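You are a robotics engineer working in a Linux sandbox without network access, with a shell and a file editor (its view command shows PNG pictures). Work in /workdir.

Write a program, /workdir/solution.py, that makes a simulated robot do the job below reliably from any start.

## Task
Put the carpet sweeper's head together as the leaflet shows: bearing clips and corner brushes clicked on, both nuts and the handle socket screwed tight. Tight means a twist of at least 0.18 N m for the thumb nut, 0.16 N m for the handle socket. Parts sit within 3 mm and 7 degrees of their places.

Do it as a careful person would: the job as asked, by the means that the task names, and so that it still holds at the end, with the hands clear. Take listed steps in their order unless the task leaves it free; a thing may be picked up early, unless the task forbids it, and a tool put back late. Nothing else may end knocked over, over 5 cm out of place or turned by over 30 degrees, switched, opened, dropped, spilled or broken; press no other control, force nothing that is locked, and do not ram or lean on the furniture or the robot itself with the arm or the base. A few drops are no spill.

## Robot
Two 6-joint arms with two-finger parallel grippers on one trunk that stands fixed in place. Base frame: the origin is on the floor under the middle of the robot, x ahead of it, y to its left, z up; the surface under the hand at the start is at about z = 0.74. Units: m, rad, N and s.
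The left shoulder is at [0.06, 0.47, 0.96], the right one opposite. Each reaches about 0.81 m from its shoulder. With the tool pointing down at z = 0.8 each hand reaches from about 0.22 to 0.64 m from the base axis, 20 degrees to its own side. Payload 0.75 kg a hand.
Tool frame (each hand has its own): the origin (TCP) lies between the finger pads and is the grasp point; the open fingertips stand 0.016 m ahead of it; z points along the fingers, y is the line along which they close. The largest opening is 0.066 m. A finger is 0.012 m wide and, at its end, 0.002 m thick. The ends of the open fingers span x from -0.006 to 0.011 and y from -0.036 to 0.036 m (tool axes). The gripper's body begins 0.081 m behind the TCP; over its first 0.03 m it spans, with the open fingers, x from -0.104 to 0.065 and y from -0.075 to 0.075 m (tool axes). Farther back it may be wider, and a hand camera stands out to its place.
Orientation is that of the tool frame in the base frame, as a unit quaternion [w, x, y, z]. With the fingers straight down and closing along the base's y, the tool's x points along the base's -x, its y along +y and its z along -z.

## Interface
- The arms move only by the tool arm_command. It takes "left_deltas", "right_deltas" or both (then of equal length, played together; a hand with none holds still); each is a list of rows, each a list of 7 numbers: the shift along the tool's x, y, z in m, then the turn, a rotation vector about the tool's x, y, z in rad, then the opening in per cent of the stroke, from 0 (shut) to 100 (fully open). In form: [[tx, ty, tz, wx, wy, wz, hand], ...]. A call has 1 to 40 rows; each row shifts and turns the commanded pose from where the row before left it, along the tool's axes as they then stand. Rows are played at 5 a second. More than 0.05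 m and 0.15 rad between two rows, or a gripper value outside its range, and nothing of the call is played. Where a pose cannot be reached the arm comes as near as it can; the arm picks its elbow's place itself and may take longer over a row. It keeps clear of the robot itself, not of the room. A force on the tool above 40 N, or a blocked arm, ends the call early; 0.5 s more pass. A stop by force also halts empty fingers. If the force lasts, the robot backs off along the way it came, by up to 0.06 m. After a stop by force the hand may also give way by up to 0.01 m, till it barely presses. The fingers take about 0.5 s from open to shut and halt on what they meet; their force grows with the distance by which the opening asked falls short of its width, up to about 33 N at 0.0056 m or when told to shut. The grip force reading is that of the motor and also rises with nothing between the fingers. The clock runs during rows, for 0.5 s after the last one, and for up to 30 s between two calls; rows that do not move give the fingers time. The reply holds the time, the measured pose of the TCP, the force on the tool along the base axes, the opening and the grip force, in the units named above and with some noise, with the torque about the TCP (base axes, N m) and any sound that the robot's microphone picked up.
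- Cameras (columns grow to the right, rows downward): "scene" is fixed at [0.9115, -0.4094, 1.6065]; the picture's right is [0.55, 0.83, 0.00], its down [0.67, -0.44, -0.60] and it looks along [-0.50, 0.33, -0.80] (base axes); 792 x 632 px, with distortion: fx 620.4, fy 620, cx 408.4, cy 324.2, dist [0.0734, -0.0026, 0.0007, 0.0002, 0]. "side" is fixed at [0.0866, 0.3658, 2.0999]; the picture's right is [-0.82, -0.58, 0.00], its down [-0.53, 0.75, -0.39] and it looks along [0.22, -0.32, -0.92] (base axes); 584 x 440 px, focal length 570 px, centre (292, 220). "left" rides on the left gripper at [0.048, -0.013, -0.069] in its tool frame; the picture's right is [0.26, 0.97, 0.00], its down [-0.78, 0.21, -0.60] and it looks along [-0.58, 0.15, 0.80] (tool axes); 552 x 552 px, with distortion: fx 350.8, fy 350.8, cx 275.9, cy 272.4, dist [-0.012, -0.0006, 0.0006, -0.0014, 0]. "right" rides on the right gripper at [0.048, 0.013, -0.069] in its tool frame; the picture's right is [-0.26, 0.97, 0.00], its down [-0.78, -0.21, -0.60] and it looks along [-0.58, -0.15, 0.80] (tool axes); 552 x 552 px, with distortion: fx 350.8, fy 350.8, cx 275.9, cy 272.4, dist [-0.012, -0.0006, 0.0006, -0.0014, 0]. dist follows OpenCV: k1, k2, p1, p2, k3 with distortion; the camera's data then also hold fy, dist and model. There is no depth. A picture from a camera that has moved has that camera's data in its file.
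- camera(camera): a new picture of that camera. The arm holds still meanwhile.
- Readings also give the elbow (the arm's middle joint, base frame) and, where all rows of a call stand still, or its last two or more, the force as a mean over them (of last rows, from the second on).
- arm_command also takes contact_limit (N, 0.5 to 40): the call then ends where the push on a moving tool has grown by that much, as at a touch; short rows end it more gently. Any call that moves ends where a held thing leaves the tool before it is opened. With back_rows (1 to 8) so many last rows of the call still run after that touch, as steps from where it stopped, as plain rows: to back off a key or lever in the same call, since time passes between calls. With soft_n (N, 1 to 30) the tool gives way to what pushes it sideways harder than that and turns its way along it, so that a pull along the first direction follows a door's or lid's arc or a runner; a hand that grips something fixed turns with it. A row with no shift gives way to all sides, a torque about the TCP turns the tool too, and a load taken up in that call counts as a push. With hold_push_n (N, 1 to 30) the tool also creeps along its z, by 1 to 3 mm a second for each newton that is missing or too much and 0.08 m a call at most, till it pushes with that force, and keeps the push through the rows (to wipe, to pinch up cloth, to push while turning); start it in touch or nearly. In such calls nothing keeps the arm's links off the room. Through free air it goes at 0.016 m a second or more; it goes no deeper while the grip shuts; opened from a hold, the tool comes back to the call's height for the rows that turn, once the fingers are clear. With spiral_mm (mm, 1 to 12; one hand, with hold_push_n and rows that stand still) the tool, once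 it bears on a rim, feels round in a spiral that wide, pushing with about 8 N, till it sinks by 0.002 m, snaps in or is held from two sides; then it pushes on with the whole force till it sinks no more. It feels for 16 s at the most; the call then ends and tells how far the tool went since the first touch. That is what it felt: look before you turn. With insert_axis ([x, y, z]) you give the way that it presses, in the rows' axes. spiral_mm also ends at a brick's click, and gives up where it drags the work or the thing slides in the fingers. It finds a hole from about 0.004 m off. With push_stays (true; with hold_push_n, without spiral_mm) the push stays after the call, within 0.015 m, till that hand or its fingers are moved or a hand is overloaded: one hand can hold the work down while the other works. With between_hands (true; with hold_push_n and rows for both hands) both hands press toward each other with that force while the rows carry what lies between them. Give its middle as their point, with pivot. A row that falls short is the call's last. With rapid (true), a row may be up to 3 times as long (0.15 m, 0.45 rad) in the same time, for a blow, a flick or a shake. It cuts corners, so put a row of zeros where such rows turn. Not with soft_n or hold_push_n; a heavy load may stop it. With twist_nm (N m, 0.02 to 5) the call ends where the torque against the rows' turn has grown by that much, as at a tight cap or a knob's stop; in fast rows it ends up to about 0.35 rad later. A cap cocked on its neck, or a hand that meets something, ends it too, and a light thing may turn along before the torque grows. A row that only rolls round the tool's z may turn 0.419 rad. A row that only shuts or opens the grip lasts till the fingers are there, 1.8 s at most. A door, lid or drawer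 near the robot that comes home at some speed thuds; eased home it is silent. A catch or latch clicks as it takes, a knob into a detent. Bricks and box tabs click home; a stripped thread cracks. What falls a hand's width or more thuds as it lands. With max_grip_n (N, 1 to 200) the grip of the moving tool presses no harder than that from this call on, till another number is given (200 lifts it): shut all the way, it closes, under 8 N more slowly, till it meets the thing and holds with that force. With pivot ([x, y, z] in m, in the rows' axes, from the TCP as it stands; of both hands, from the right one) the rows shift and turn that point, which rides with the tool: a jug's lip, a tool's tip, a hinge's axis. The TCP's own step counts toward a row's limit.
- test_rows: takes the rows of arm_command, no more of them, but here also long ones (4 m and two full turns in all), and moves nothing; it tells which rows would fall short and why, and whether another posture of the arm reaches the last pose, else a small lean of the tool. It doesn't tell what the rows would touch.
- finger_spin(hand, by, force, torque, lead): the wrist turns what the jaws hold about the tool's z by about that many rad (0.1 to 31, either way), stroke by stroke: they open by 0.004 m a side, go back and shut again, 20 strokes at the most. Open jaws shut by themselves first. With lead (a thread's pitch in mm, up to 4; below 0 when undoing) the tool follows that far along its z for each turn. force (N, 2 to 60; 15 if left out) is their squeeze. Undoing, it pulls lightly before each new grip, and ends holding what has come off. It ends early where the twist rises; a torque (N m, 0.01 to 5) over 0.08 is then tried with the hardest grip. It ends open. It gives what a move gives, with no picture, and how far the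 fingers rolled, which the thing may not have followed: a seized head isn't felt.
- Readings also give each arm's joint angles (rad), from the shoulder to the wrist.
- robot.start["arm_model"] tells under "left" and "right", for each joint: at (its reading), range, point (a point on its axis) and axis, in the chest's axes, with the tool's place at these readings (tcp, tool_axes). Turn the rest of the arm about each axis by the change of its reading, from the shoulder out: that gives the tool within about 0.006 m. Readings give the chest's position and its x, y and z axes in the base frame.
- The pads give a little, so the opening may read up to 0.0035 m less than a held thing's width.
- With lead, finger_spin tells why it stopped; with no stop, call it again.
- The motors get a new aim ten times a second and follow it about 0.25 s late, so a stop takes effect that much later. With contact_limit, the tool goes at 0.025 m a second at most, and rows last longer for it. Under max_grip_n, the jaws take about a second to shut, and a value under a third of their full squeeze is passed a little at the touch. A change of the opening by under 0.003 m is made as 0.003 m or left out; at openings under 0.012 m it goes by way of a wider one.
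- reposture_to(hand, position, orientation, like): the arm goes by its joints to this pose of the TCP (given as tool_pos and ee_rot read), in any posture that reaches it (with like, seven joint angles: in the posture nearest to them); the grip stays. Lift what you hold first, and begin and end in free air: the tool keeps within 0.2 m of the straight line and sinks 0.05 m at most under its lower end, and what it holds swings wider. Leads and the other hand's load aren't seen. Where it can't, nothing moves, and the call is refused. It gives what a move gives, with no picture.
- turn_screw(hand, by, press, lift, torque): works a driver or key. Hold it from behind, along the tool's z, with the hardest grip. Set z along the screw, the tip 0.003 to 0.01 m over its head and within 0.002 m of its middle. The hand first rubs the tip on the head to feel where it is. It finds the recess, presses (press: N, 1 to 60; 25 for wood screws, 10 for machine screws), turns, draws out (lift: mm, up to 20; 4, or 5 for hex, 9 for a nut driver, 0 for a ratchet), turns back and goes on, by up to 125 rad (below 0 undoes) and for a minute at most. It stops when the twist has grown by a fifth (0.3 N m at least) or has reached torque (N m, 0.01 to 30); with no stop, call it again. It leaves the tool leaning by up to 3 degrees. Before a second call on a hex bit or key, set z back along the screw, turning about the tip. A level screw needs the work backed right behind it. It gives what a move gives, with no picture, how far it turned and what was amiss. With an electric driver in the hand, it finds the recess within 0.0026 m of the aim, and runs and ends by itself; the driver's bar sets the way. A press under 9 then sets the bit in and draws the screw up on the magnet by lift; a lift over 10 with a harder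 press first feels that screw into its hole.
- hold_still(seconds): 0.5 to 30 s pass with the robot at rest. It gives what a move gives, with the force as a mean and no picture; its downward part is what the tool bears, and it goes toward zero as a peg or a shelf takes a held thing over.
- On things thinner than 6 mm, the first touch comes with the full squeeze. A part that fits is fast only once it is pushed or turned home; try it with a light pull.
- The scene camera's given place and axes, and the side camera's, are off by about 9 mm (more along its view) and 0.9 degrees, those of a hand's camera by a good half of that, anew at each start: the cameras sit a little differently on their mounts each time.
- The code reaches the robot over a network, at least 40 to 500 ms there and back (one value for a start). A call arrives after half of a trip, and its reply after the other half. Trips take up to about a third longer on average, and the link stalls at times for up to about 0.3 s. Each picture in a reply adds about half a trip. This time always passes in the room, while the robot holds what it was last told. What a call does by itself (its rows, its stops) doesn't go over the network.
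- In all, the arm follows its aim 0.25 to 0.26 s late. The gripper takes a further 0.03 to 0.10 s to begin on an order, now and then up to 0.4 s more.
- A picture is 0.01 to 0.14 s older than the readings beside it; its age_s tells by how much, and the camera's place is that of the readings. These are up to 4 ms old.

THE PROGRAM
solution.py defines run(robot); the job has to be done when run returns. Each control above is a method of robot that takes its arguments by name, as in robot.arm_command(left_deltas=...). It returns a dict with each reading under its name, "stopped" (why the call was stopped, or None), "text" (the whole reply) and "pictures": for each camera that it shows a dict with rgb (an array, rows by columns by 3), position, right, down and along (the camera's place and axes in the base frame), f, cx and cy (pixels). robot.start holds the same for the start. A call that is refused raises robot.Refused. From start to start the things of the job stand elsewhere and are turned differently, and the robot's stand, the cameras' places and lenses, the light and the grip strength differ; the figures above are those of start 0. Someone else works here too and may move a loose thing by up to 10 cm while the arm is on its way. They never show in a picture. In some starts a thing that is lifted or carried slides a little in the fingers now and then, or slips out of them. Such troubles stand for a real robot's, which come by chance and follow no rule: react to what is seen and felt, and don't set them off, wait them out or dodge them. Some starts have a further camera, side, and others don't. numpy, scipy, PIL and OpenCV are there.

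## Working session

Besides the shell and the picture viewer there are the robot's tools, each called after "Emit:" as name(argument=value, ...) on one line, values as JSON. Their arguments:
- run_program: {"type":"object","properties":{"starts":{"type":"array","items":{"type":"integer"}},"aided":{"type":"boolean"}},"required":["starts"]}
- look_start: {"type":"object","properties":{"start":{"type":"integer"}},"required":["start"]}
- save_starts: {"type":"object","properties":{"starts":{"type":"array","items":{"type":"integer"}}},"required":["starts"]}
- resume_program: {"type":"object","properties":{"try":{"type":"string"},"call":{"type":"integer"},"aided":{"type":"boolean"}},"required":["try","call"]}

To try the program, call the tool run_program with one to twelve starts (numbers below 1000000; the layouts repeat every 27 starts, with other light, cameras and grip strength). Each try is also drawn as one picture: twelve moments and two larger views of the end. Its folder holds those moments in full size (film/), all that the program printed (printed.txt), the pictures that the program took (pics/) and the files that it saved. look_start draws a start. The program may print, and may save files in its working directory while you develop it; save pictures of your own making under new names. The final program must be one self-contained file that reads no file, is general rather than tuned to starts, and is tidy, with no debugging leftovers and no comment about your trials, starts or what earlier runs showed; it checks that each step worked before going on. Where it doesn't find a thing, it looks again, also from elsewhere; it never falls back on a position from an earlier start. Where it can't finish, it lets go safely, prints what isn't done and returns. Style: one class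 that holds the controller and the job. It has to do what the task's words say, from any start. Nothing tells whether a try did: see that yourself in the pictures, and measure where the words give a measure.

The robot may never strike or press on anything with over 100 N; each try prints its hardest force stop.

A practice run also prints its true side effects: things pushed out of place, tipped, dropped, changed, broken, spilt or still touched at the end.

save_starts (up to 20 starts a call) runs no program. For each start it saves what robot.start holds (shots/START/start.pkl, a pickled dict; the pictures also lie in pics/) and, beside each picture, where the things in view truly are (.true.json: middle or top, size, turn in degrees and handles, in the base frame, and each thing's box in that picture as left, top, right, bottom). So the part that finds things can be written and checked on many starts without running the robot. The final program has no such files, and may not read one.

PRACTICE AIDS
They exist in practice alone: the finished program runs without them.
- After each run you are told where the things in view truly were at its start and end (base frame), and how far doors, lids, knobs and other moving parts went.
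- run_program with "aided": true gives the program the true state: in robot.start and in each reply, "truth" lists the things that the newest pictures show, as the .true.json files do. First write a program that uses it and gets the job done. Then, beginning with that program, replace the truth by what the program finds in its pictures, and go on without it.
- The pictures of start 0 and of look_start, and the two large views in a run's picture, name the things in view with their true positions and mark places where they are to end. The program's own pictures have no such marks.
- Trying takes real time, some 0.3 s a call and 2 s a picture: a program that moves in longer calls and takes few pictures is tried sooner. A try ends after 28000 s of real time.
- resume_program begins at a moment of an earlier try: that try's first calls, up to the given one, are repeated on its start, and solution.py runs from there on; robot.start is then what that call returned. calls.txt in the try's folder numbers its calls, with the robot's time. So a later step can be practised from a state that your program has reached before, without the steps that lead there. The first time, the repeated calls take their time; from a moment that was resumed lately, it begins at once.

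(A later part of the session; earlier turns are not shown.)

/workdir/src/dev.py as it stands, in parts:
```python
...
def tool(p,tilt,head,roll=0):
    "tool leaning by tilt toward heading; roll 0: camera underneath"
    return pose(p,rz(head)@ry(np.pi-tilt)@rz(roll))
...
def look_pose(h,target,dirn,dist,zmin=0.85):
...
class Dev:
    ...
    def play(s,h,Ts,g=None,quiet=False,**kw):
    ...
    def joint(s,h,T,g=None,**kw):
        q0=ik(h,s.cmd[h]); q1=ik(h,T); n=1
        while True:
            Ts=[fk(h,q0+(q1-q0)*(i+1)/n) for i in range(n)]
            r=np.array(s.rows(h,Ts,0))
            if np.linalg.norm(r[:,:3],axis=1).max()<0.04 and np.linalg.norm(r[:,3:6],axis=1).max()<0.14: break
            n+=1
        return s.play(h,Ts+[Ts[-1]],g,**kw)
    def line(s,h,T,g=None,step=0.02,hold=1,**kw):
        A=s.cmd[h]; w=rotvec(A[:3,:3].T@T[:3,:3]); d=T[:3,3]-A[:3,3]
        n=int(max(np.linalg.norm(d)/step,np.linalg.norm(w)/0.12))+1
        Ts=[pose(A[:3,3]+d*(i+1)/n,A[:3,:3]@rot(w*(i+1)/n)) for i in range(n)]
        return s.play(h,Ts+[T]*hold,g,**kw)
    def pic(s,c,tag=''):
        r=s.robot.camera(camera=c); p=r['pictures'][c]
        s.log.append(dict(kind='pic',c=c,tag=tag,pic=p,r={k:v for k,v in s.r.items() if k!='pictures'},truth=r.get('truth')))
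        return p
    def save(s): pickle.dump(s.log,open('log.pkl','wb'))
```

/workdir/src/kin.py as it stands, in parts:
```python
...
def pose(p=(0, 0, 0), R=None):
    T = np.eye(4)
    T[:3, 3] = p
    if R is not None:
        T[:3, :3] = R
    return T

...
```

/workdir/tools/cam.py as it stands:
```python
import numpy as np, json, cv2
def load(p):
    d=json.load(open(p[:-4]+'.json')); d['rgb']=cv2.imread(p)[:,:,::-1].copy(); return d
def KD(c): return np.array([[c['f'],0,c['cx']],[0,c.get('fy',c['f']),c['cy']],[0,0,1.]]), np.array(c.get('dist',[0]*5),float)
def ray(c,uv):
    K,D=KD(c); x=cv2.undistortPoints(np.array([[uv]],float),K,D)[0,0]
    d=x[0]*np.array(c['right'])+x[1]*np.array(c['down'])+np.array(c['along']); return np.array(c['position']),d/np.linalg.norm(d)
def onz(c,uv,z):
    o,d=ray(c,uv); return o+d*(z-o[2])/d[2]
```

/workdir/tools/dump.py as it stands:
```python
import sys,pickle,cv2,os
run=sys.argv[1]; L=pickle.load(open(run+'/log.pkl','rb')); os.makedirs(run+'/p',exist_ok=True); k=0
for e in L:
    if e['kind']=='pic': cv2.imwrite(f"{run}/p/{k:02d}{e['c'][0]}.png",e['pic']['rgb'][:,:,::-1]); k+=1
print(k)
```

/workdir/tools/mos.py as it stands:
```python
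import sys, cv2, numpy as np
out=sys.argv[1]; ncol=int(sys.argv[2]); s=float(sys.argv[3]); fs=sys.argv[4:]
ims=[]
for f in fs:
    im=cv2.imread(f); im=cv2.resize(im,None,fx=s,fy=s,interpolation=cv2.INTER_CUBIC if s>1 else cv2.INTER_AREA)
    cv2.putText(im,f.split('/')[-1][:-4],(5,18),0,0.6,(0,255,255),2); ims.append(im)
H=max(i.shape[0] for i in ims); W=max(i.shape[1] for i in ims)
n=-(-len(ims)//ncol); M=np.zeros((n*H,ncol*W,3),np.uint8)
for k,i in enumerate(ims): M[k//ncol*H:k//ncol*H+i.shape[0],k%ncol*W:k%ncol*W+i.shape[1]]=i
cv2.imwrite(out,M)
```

View /workdir/v/a.png

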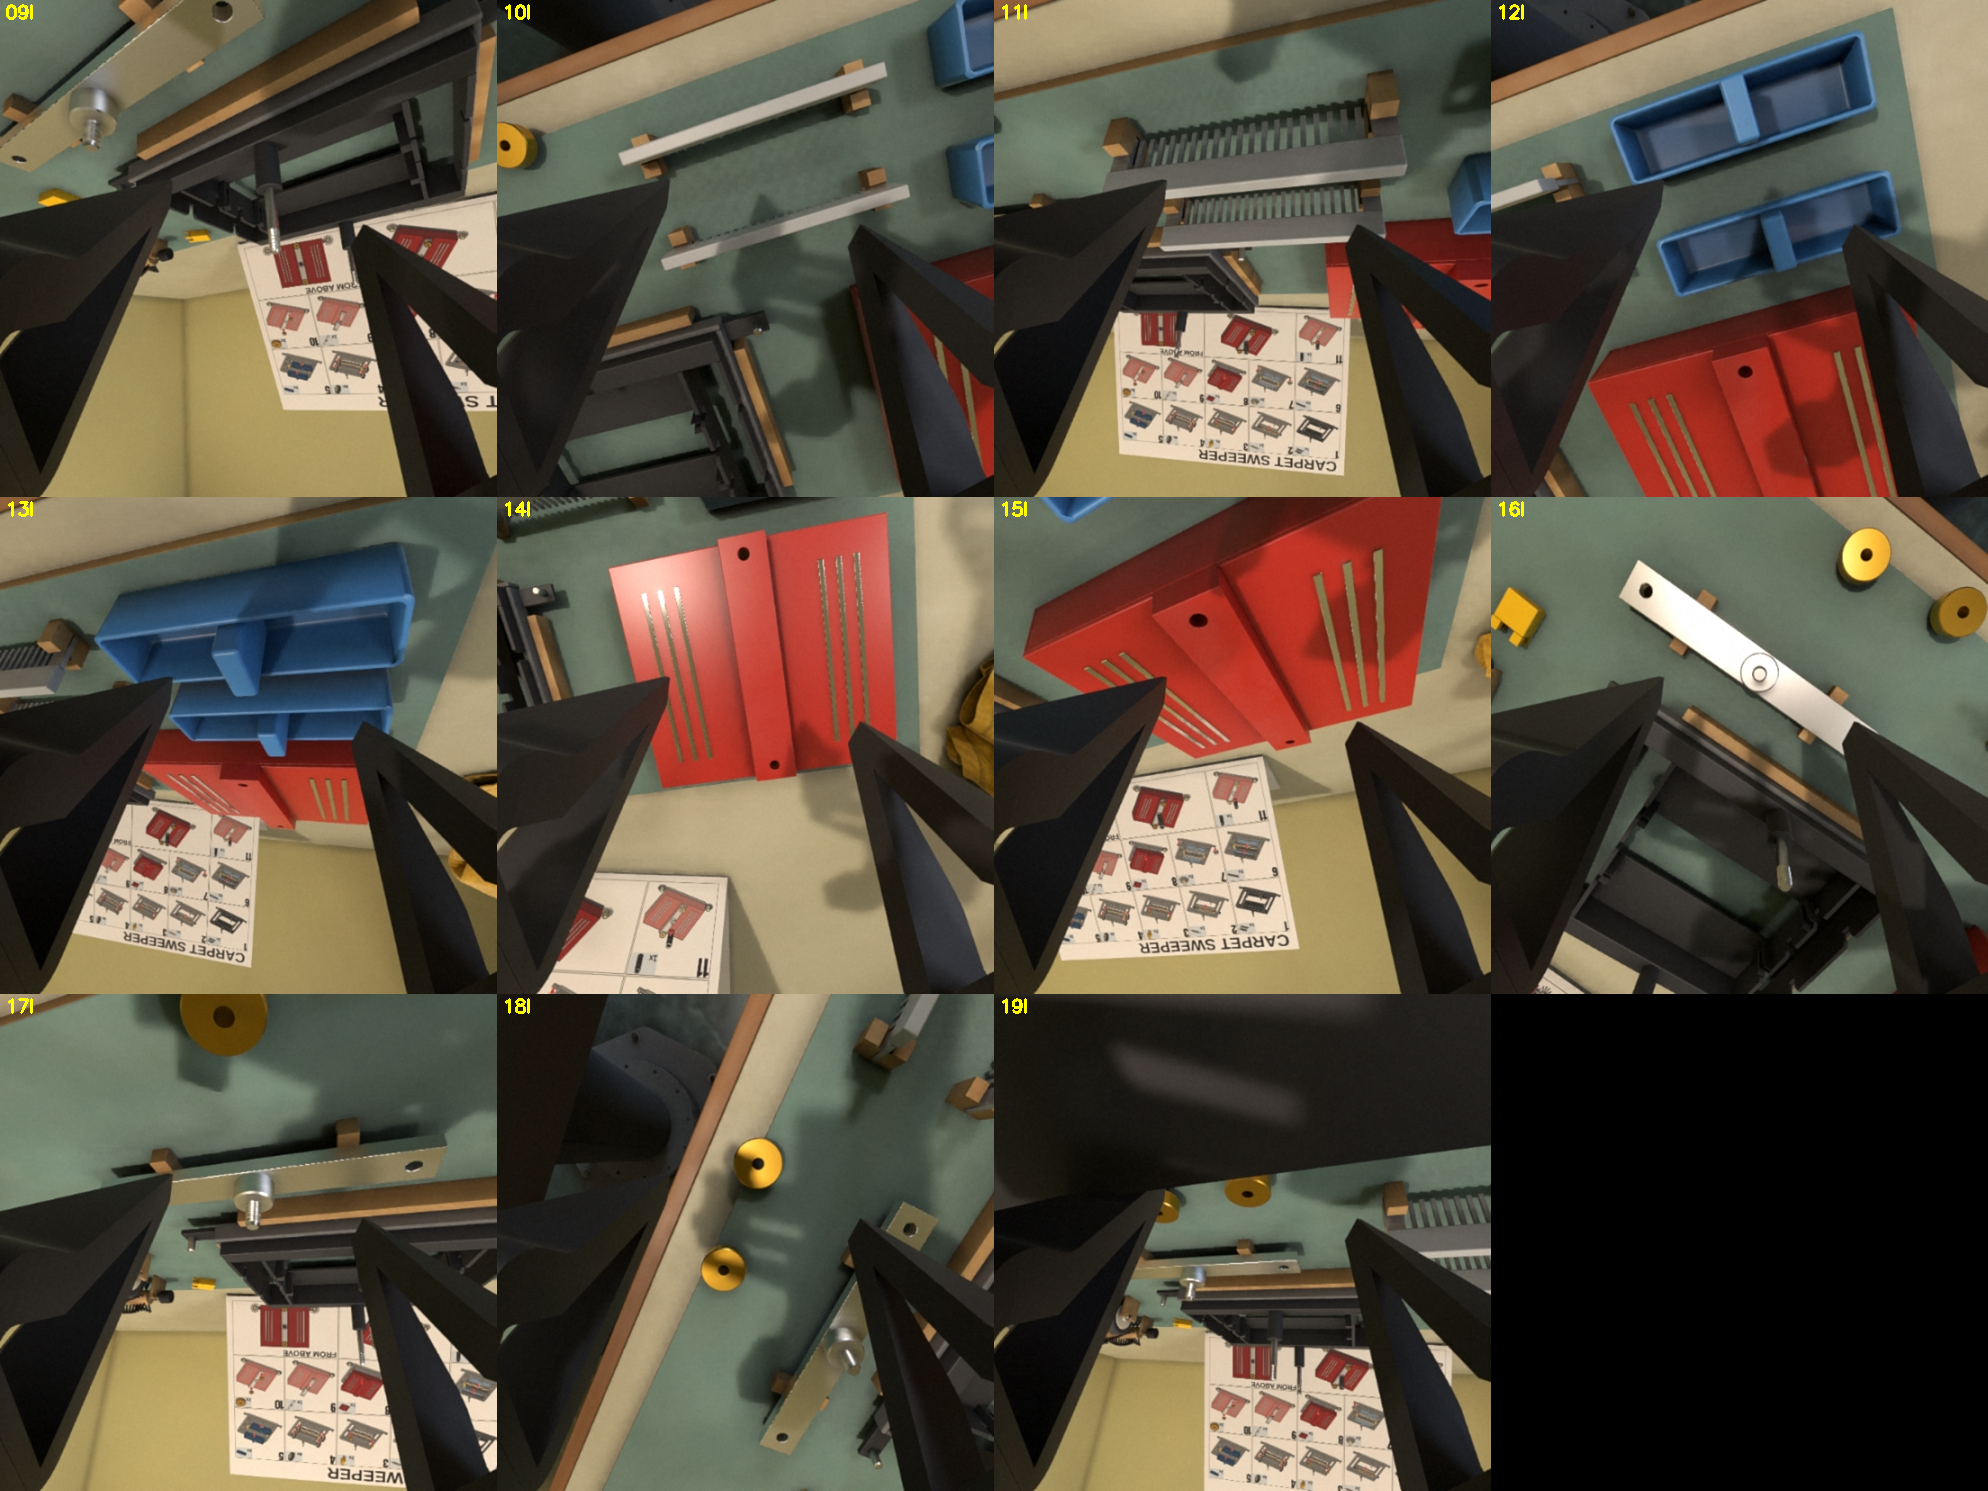

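View /workdir/v/b.png

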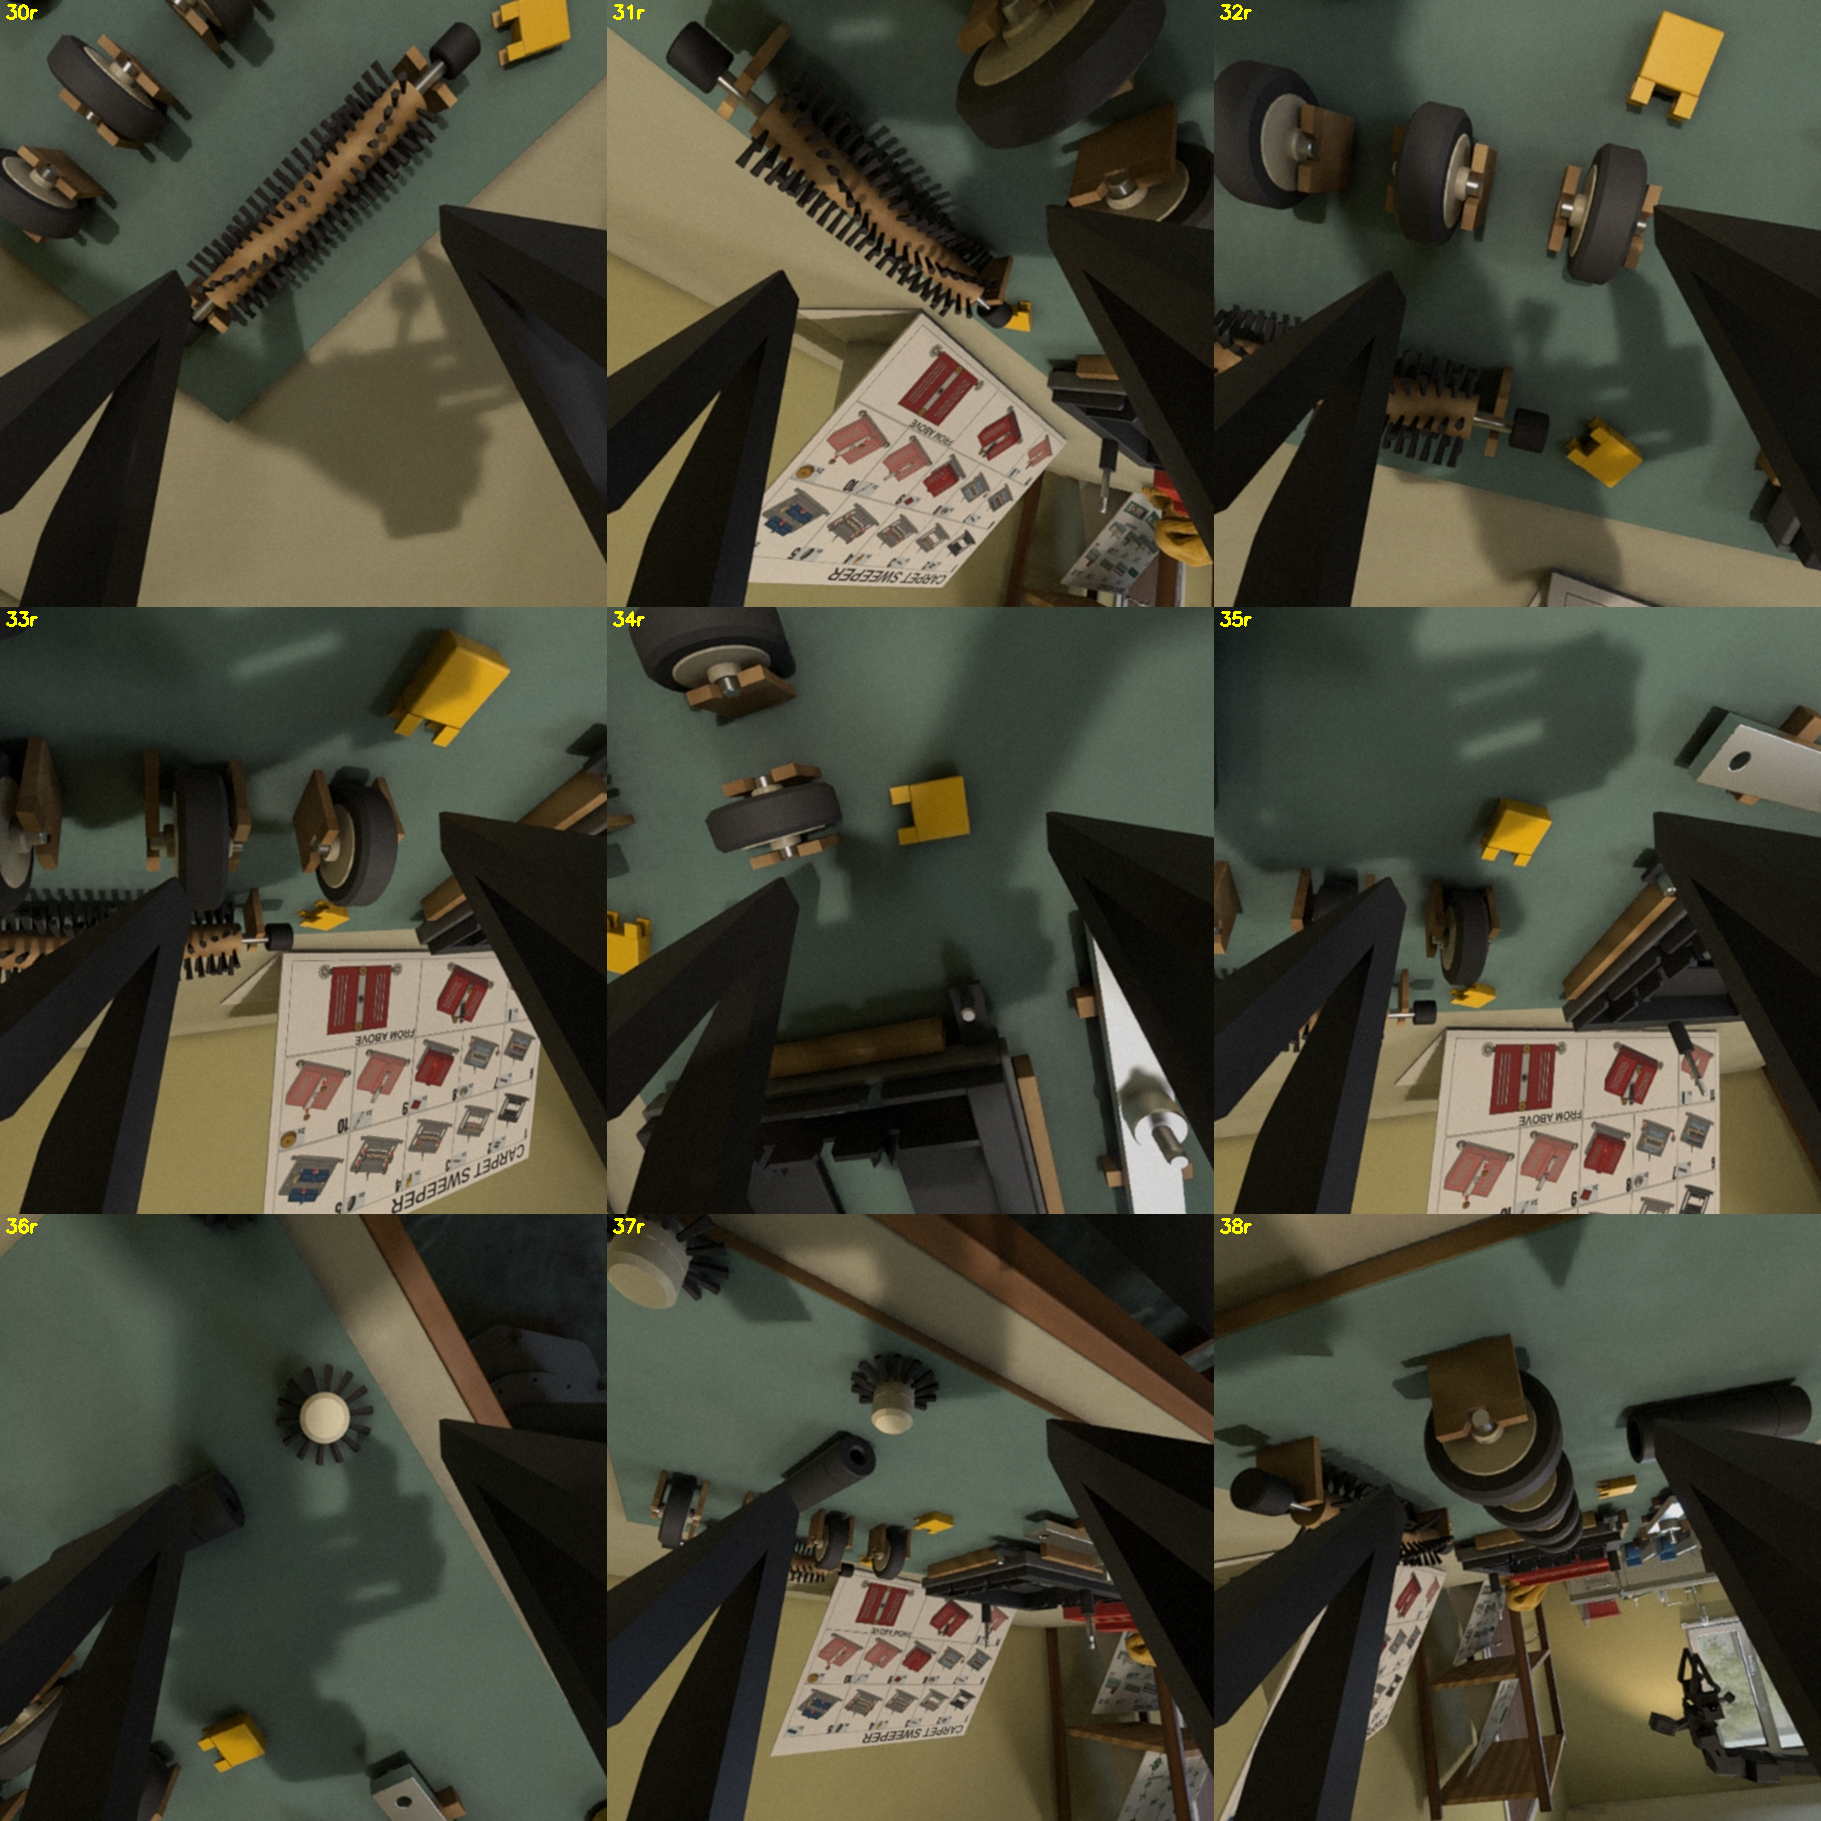

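```bash
cd /workdir; cat > tools/zoom.py <<'E'
import sys, cv2, numpy as np
# zoom.py out gamma scale file:x0,y0,x1,y1 ...
out=sys.argv[1]; g=float(sys.argv[2]); s=float(sys.argv[3]); ims=[]
for a in sys.argv[4:]:
    f,b=a.split(':'); x0,y0,x1,y1=map(int,b.split(','))
    im=cv2.imread(f)[y0:y1,x0:x1]/255.
    im=np.clip(im*(1/g),0,1)**0.6
    im=(np.clip(cv2.resize(im,None,fx=s,fy=s,interpolation=cv2.INTER_CUBIC),0,1)*255).astype(np.uint8)
    for x in range((x0+19)//20*20,x1,20): cv2.line(im,(int((x-x0+.5)*s),0),(int((x-x0+.5)*s),8),(0,255,255)); cv2.putText(im,str(x),(int((x-x0)*s)-10,20),0,.4,(0,255,255))
    for y in range((y0+19)//20*20,y1,20): cv2.line(im,(0,int((y-y0+.5)*s)),(8,int((y-y0+.5)*s)),(0,255,255)); cv2.putText(im,str(y),(10,int((y-y0)*s)+5),0,.4,(0,255,255))
    ims.append(im)
W=max(i.shape[1] for i in ims)
cv2.imwrite(out,np.vstack([np.pad(i,((0,4),(0,W-i.shape[1]),(0,0))) for i in ims]))
E
P=runs/005_start3/p; python3 tools/zoom.py v/a.png 0.4 3.4 $P/04l.png:80,70,540,260 $P/05l.png:150,140,450,280 $P/03l.png:150,80,490,360
```

```text
(no output)
```

View /workdir/v/a.png

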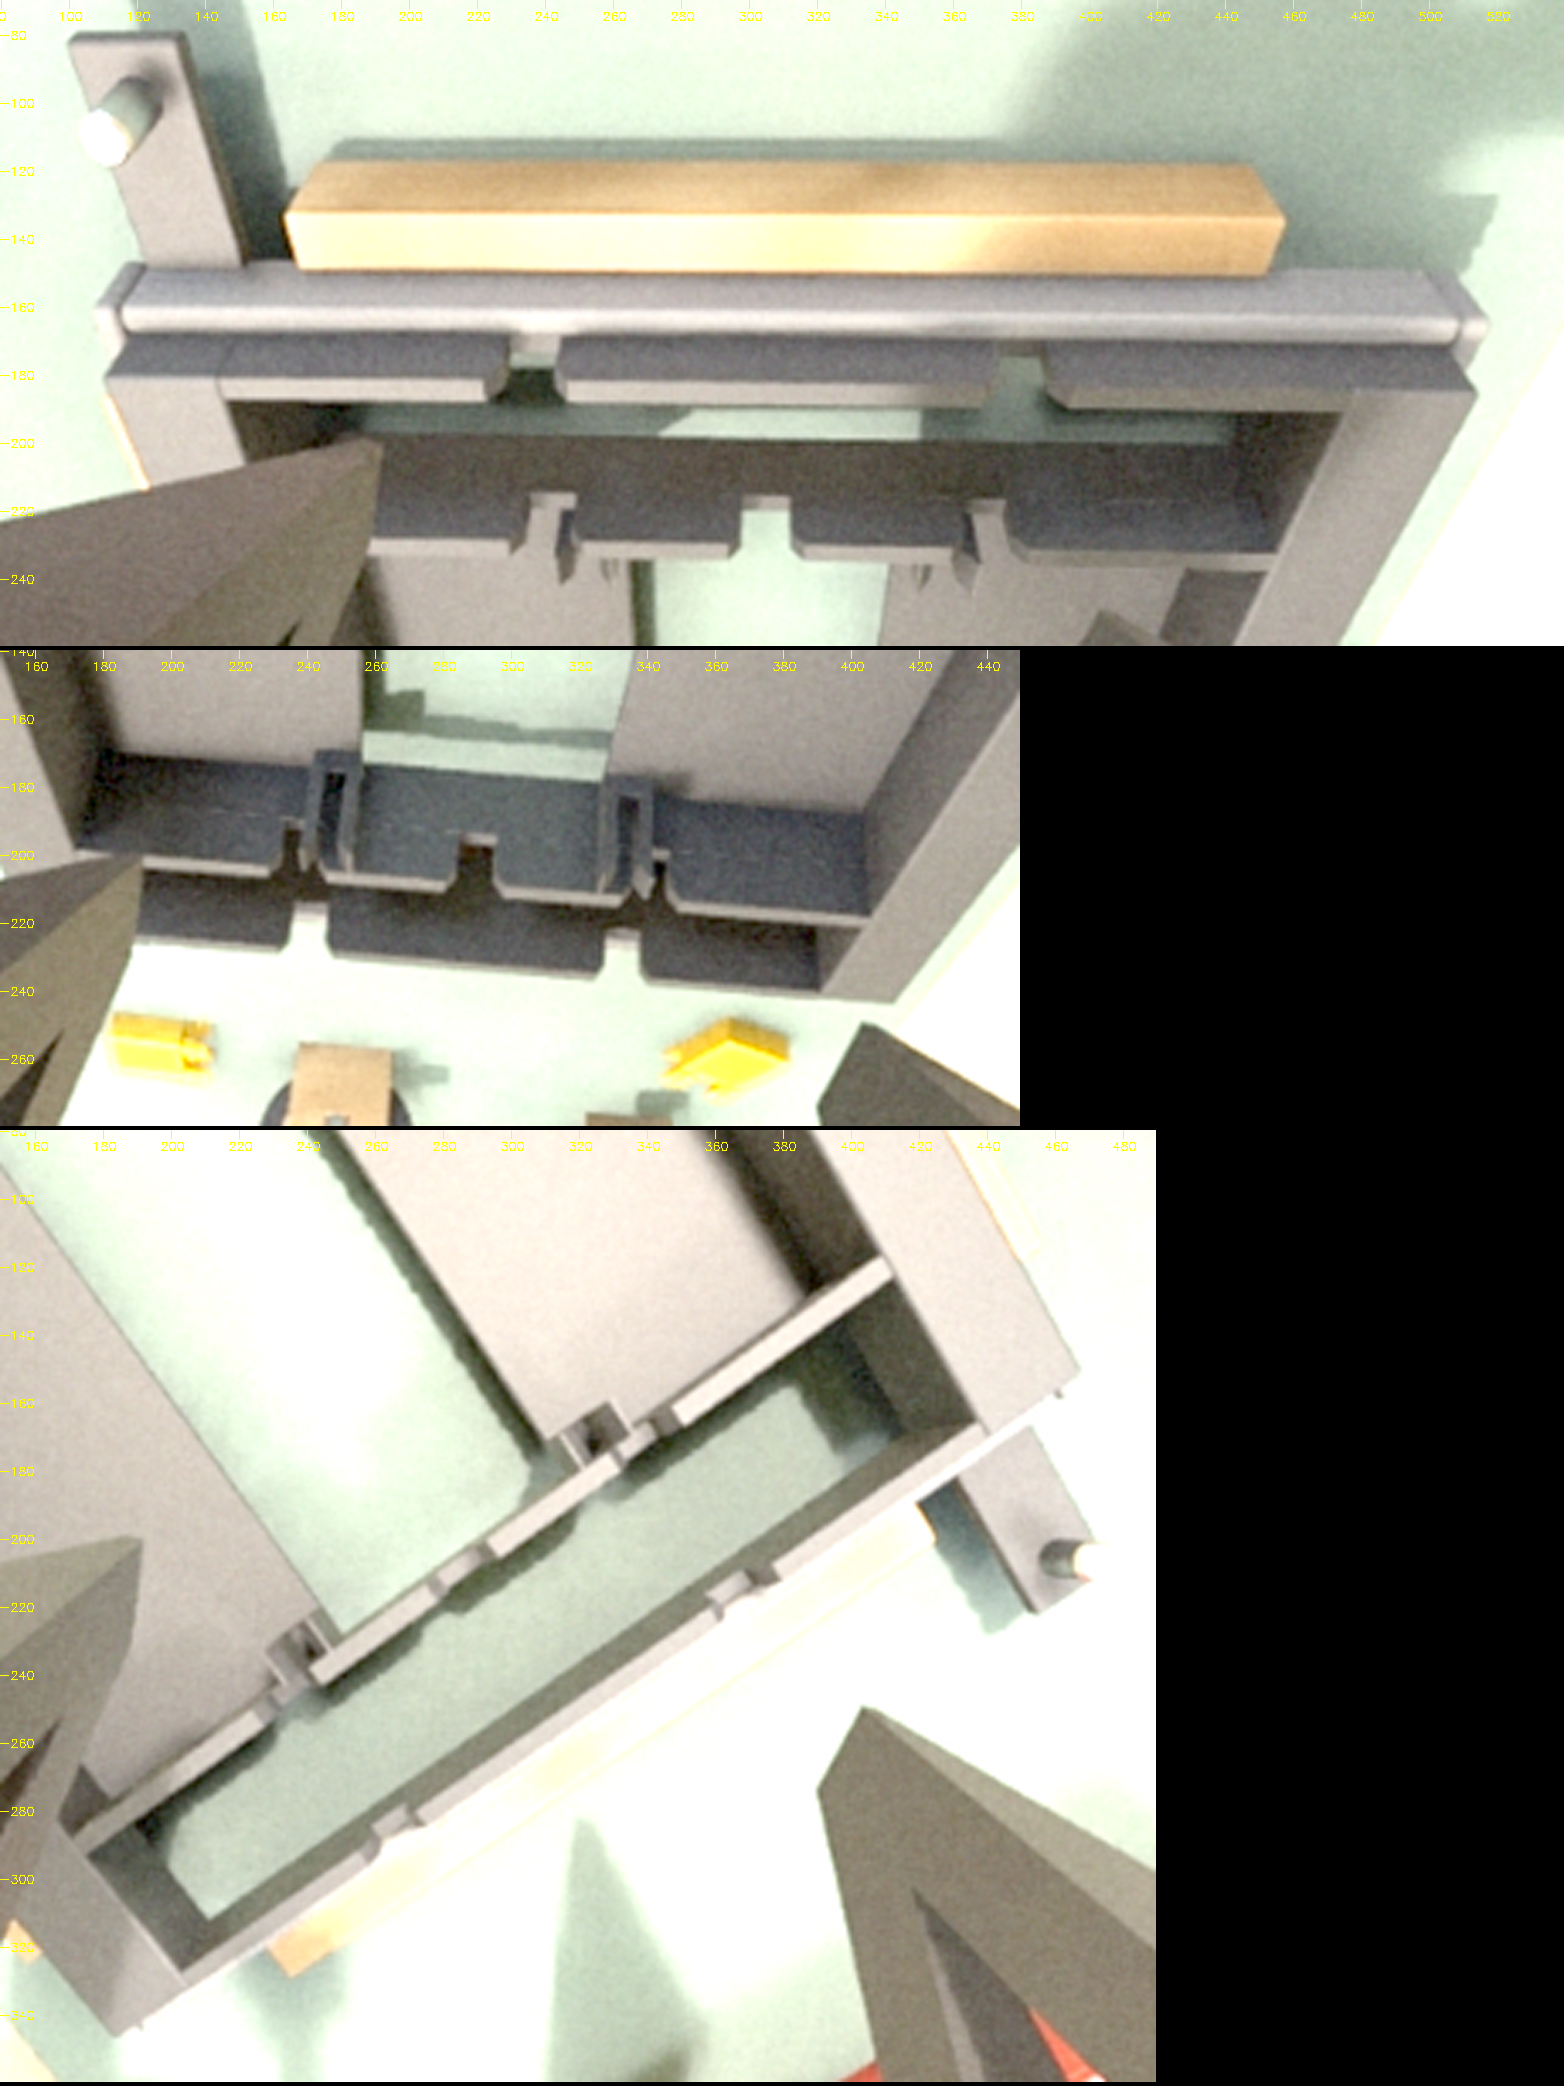

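```bash
cd /workdir; cat > solution.py <<'E'
import sys; sys.path.insert(0,'/workdir/src')
from dev import *
def run(robot):
    d=Dev(robot); h='left'
    d.joint('right',look_pose('right',[0.45,0.0,0.78],[.3,1,-.6],0.22,.83))
    S=np.array([0.425,0.025,0.80])
    d.joint(h,tool(S+[0,0,.08],0.0,-0.7)); d.pic(h); 
    d.line(h,tool(S+[0,0,.01],0.0,-0.7),contact_limit=15); d.pic(h); d.pic('right')
    d.play(h,[d.cmd[h]]*3,0); d.pic('right')
    for i in range(3):
        d.line(h,pose([0,0,.008])@d.cmd[h],hold=3); d.pic('right')
    d.line(h,pose([0,0,-.024])@d.cmd[h],hold=3); d.play(h,[d.cmd[h]]*3,100)
    d.line(h,pose([0,0,.08])@d.cmd[h],hold=3);d.pic('right')
    d.save()
E
```

```text
(no output)
```

Emit:
run_program(starts=[3])

```text
start 3: the program ran to its end; ended at 22 s after 18 calls; force stops 0; side effects: none; picture: runs/006_start3/film.png
truly, at the start (base frame, m): brush roller middle [0.57, -0.285, 0.773], turned 0.0 degrees; sweeper wheel middle [0.48, -0.195, 0.773], turned 0.0 degrees; sweeper wheel middle [0.48, -0.253, 0.773], turned 0.0 degrees; fluff pan middle [0.372, 0.365, 0.771], turned -90.0 degrees; brush comb middle [0.365, 0.185, 0.771], turned -90.0 degrees; sweeper wheel middle [0.48, -0.311, 0.773], turned 0.0 degrees; sweeper wheel middle [0.48, -0.369, 0.773], turned 0.0 degrees; fluff pan middle [0.302, 0.365, 0.771], turned -90.0 degrees; brush comb middle [0.305, 0.185, 0.771], turned -90.0 degrees; sweeper hood middle [0.52, 0.325, 0.772], turned -90.0 degrees; handle yoke middle [0.365, -0.035, 0.775], turned 0.0 degrees; bearing clip middle [0.426, -0.182, 0.752], turned 175.0 degrees; corner brush middle [0.295, -0.294, 0.759], turned 25.0 degrees; thumb nut middle [0.272, 0.041, 0.755], turned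 -177.0 degrees; bearing clip middle [0.587, -0.16, 0.752], turned 63.0 degrees; corner brush middle [0.277, -0.386, 0.759], turned 114.0 degrees
truly, at the end (base frame, m): brush roller middle [0.57, -0.285, 0.773], turned 0.0 degrees; sweeper wheel middle [0.479, -0.195, 0.773], turned 0.0 degrees; sweeper wheel middle [0.48, -0.253, 0.773], turned 0.0 degrees; fluff pan middle [0.372, 0.365, 0.771], turned -90.0 degrees; brush comb middle [0.365, 0.185, 0.771], turned -90.0 degrees; sweeper wheel middle [0.48, -0.311, 0.773], turned 0.0 degrees; sweeper wheel middle [0.48, -0.369, 0.773], turned 0.0 degrees; fluff pan middle [0.302, 0.365, 0.771], turned -90.0 degrees; brush comb middle [0.305, 0.185, 0.771], turned -90.0 degrees; sweeper hood middle [0.52, 0.325, 0.772], turned -90.0 degrees; handle yoke middle [0.365, -0.035, 0.775], turned 0.0 degrees; bearing clip middle [0.426, -0.182, 0.752], turned 175.0 degrees; corner brush middle [0.295, -0.294, 0.759], turned 25.0 degrees; thumb nut middle [0.272, 0.041, 0.755], turned -177.0 degrees; bearing clip middle [0.587, -0.16, 0.752], turned 63.0 degrees; corner brush middle [0.277, -0.386, 0.759], turned 114.0 degrees
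right t 4.4 at [ 0.4264 -0.107   0.8744] err [1.0231 2.5127 6.6506] [ 0.31 -0.44  0.48] F [2.1, 0.7, 3.3] w 0.0659  []
left t 6.4 at [0.4233 0.0256 0.8849] err [-1.7  0.6  4.9] [ 0.19  0.18 -0.13] F [-11.4, 13.5, -1.1] w 0.0659  []
left t 10.1 at [0.4258 0.0227 0.8196] err [ 0.8 -2.3  9.6] [-0.48 -0.31 -0.13] F [1.2, -1.8, 3.8] w 0.0659  []
left t 11.9 at [0.4296 0.0265 0.8182] err [4.6 1.5 8.2] [-0.09 -0.58  0.23] F [-5.6, 8.9, 4.1] w 0.0134  []
left t 13.4 at [0.4288 0.0268 0.8186] err [3.8 1.8 0.6] [ 0.21 -0.44  0.23] F [-8.0, 12.5, -2.1] w 0.0134  []
left t 14.9 at [0.4287 0.0277 0.8203] err [ 3.7  2.7 -5.7] [ 0.5  -0.3   0.23] F [-4.5, 7.2, -6.4] w 0.0134  []
left t 16.5 at [0.4282 0.0286 0.8232] err [  3.2   3.6 -10.8] [ 0.72 -0.02  0.34] F [-0.6, 4.1, -6.7] w 0.0134  []
left t 18.1 at [0.4292 0.0259 0.8181] err [4.2 0.9 8.1] [ 0.06 -0.51  0.23] F [5.0, -4.0, 9.3] w 0.0134  []
left t 19.7 at [0.4274 0.0247 0.8155] err [ 2.4 -0.3  5.5] [-0.44 -0.21 -0.13] F [2.9, -3.7, 3.7] w 0.0659  []
left t 21.7 at [0.424  0.0282 0.8691] err [ -1.    3.2 -20.9] [ 1.78  1.54 -0.13] F [0.5, -1.3, -5.2] w 0.0659  []
```

```bash
cd /workdir; python3 tools/dump.py runs/006_start3; python3 tools/mos.py v/a.png 3 1 runs/006_start3/p/0[123467]*.png; python3 - <<'E'
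import cv2,numpy as np
a=cv2.imread('runs/006_start3/p/02r.png').astype(float); b=cv2.imread('runs/006_start3/p/06r.png').astype(float)
cv2.imwrite('v/b.png',cv2.resize(np.clip(128+(a-b)*4,0,255).astype(np.uint8),None,fx=1.5,fy=1.5))
E
```

```text
8
```

View /workdir/v/a.png

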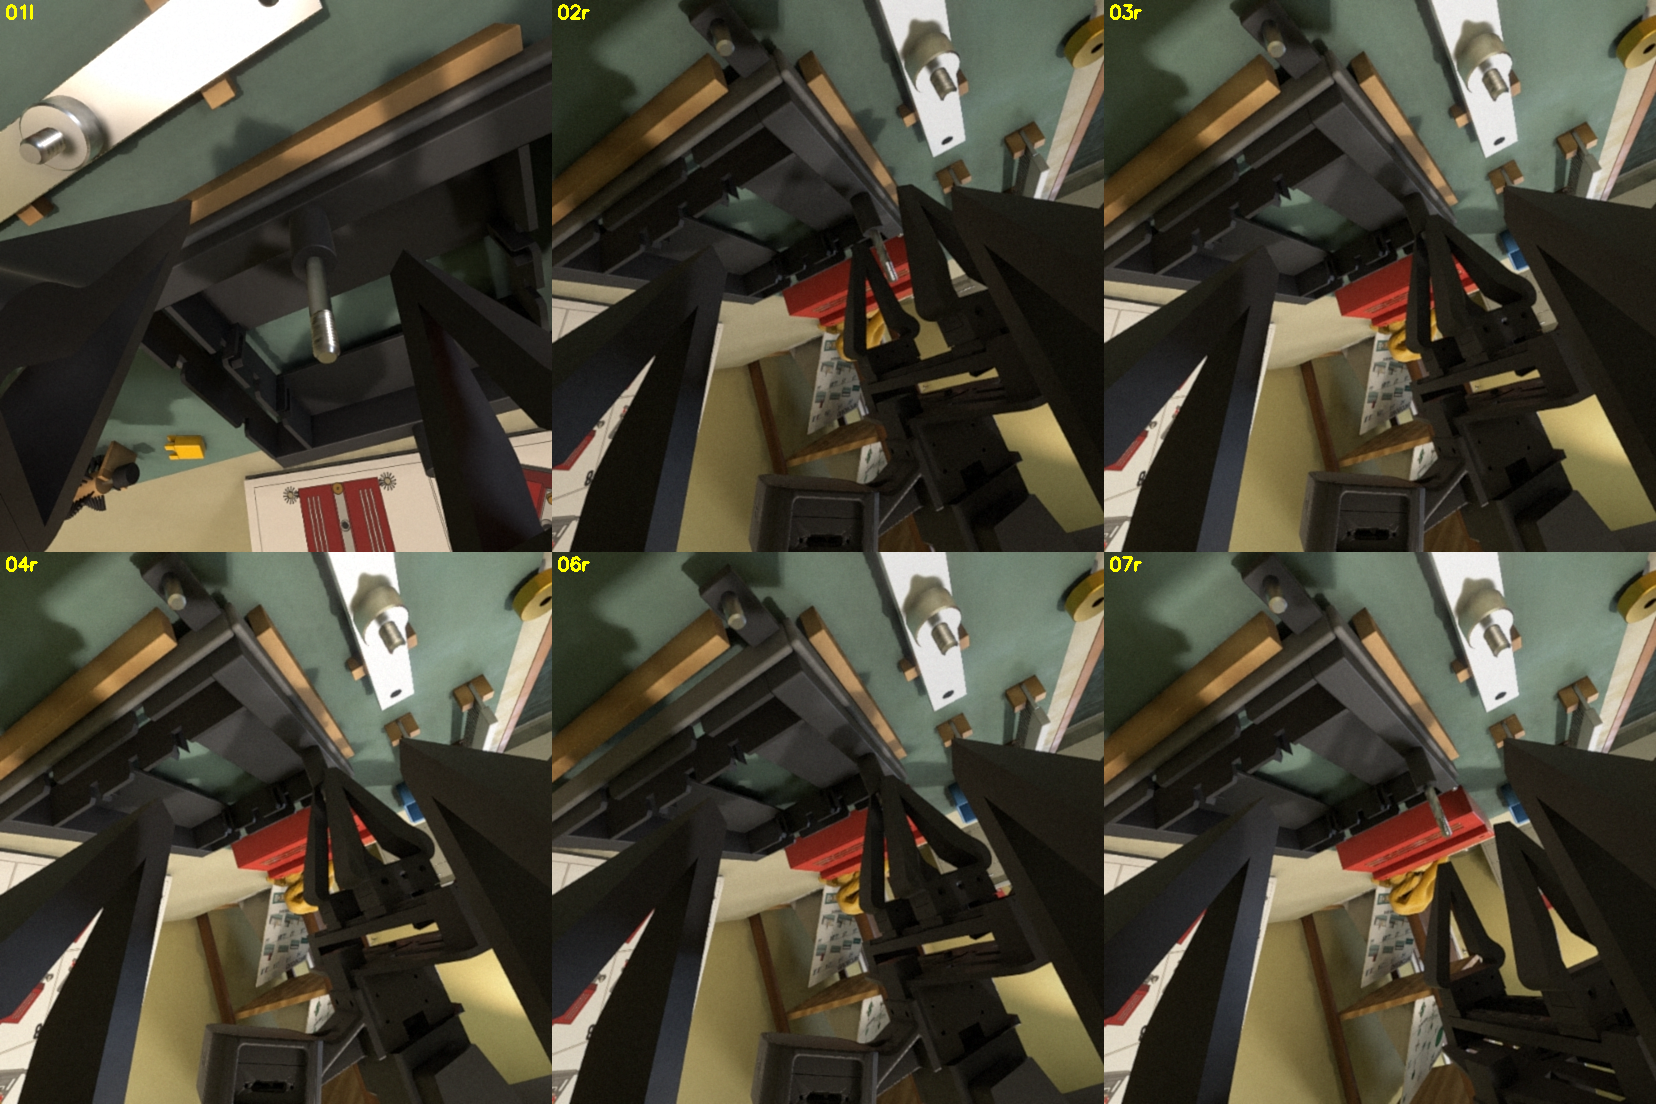

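View /workdir/v/b.png

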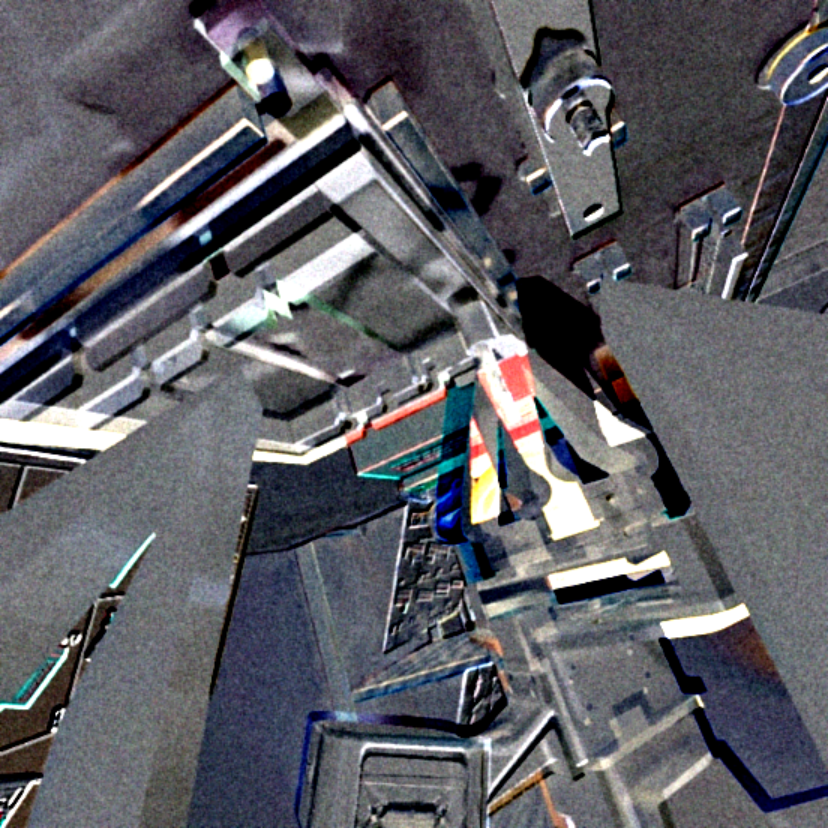

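```bash
cd /workdir
python3 - <<'E'
import sys; sys.path.insert(0,'tools')
from cam import *
ims=[]
for s,cn in [(0,'scene'),(13,'scene'),(2,'scene'),(11,'scene'),(3,'scene'),(20,'scene')]:
    c=load(f'shots/{s}/pics/000_{cn}.png'); K,D=KD(c)
    xs=np.arange(1.0,0.0,-0.0025); ys=np.arange(1.0,-1.1,-0.0025); X,Y=np.meshgrid(xs,ys,indexing='ij')
    P=np.stack([X,Y,np.full_like(X,0.74)],-1).reshape(-1,3)-c['position']
    Q=P@np.array([c['right'],c['down'],c['along']]).T
    uv=cv2.projectPoints(Q,np.zeros(3),np.zeros(3),K,D)[0].reshape(*X.shape,2).astype(np.float32)
    im=cv2.remap(c['rgb'][:,:,::-1],uv[...,0],uv[...,1],cv2.INTER_LINEAR).copy()
    for y in np.arange(-1,1.01,.1): cv2.line(im,(int((1-y)*400),0),(int((1-y)*400),400),(0,160,160)); cv2.putText(im,f'{y:.1f}',(int((1-y)*400),395),0,.35,(0,255,255))
    for x in np.arange(0,1,.1): cv2.line(im,(0,int((1-x)*400)),(840,int((1-x)*400)),(0,160,160)); cv2.putText(im,f'{x:.1f}',(0,int((1-x)*400)),0,.35,(0,255,255))
    cv2.putText(im,str(s),(10,30),0,1,(0,255,255),2); ims.append(im)
cv2.imwrite('v/a.png',np.vstack([np.hstack(ims[i:i+2]) for i in (0,2,4)]))
E
python3 tools/mos.py v/b.png 3 0.7 runs/005_start3/p/39r.png runs/005_start3/p/4?r.png
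```

```text
(no output)
```

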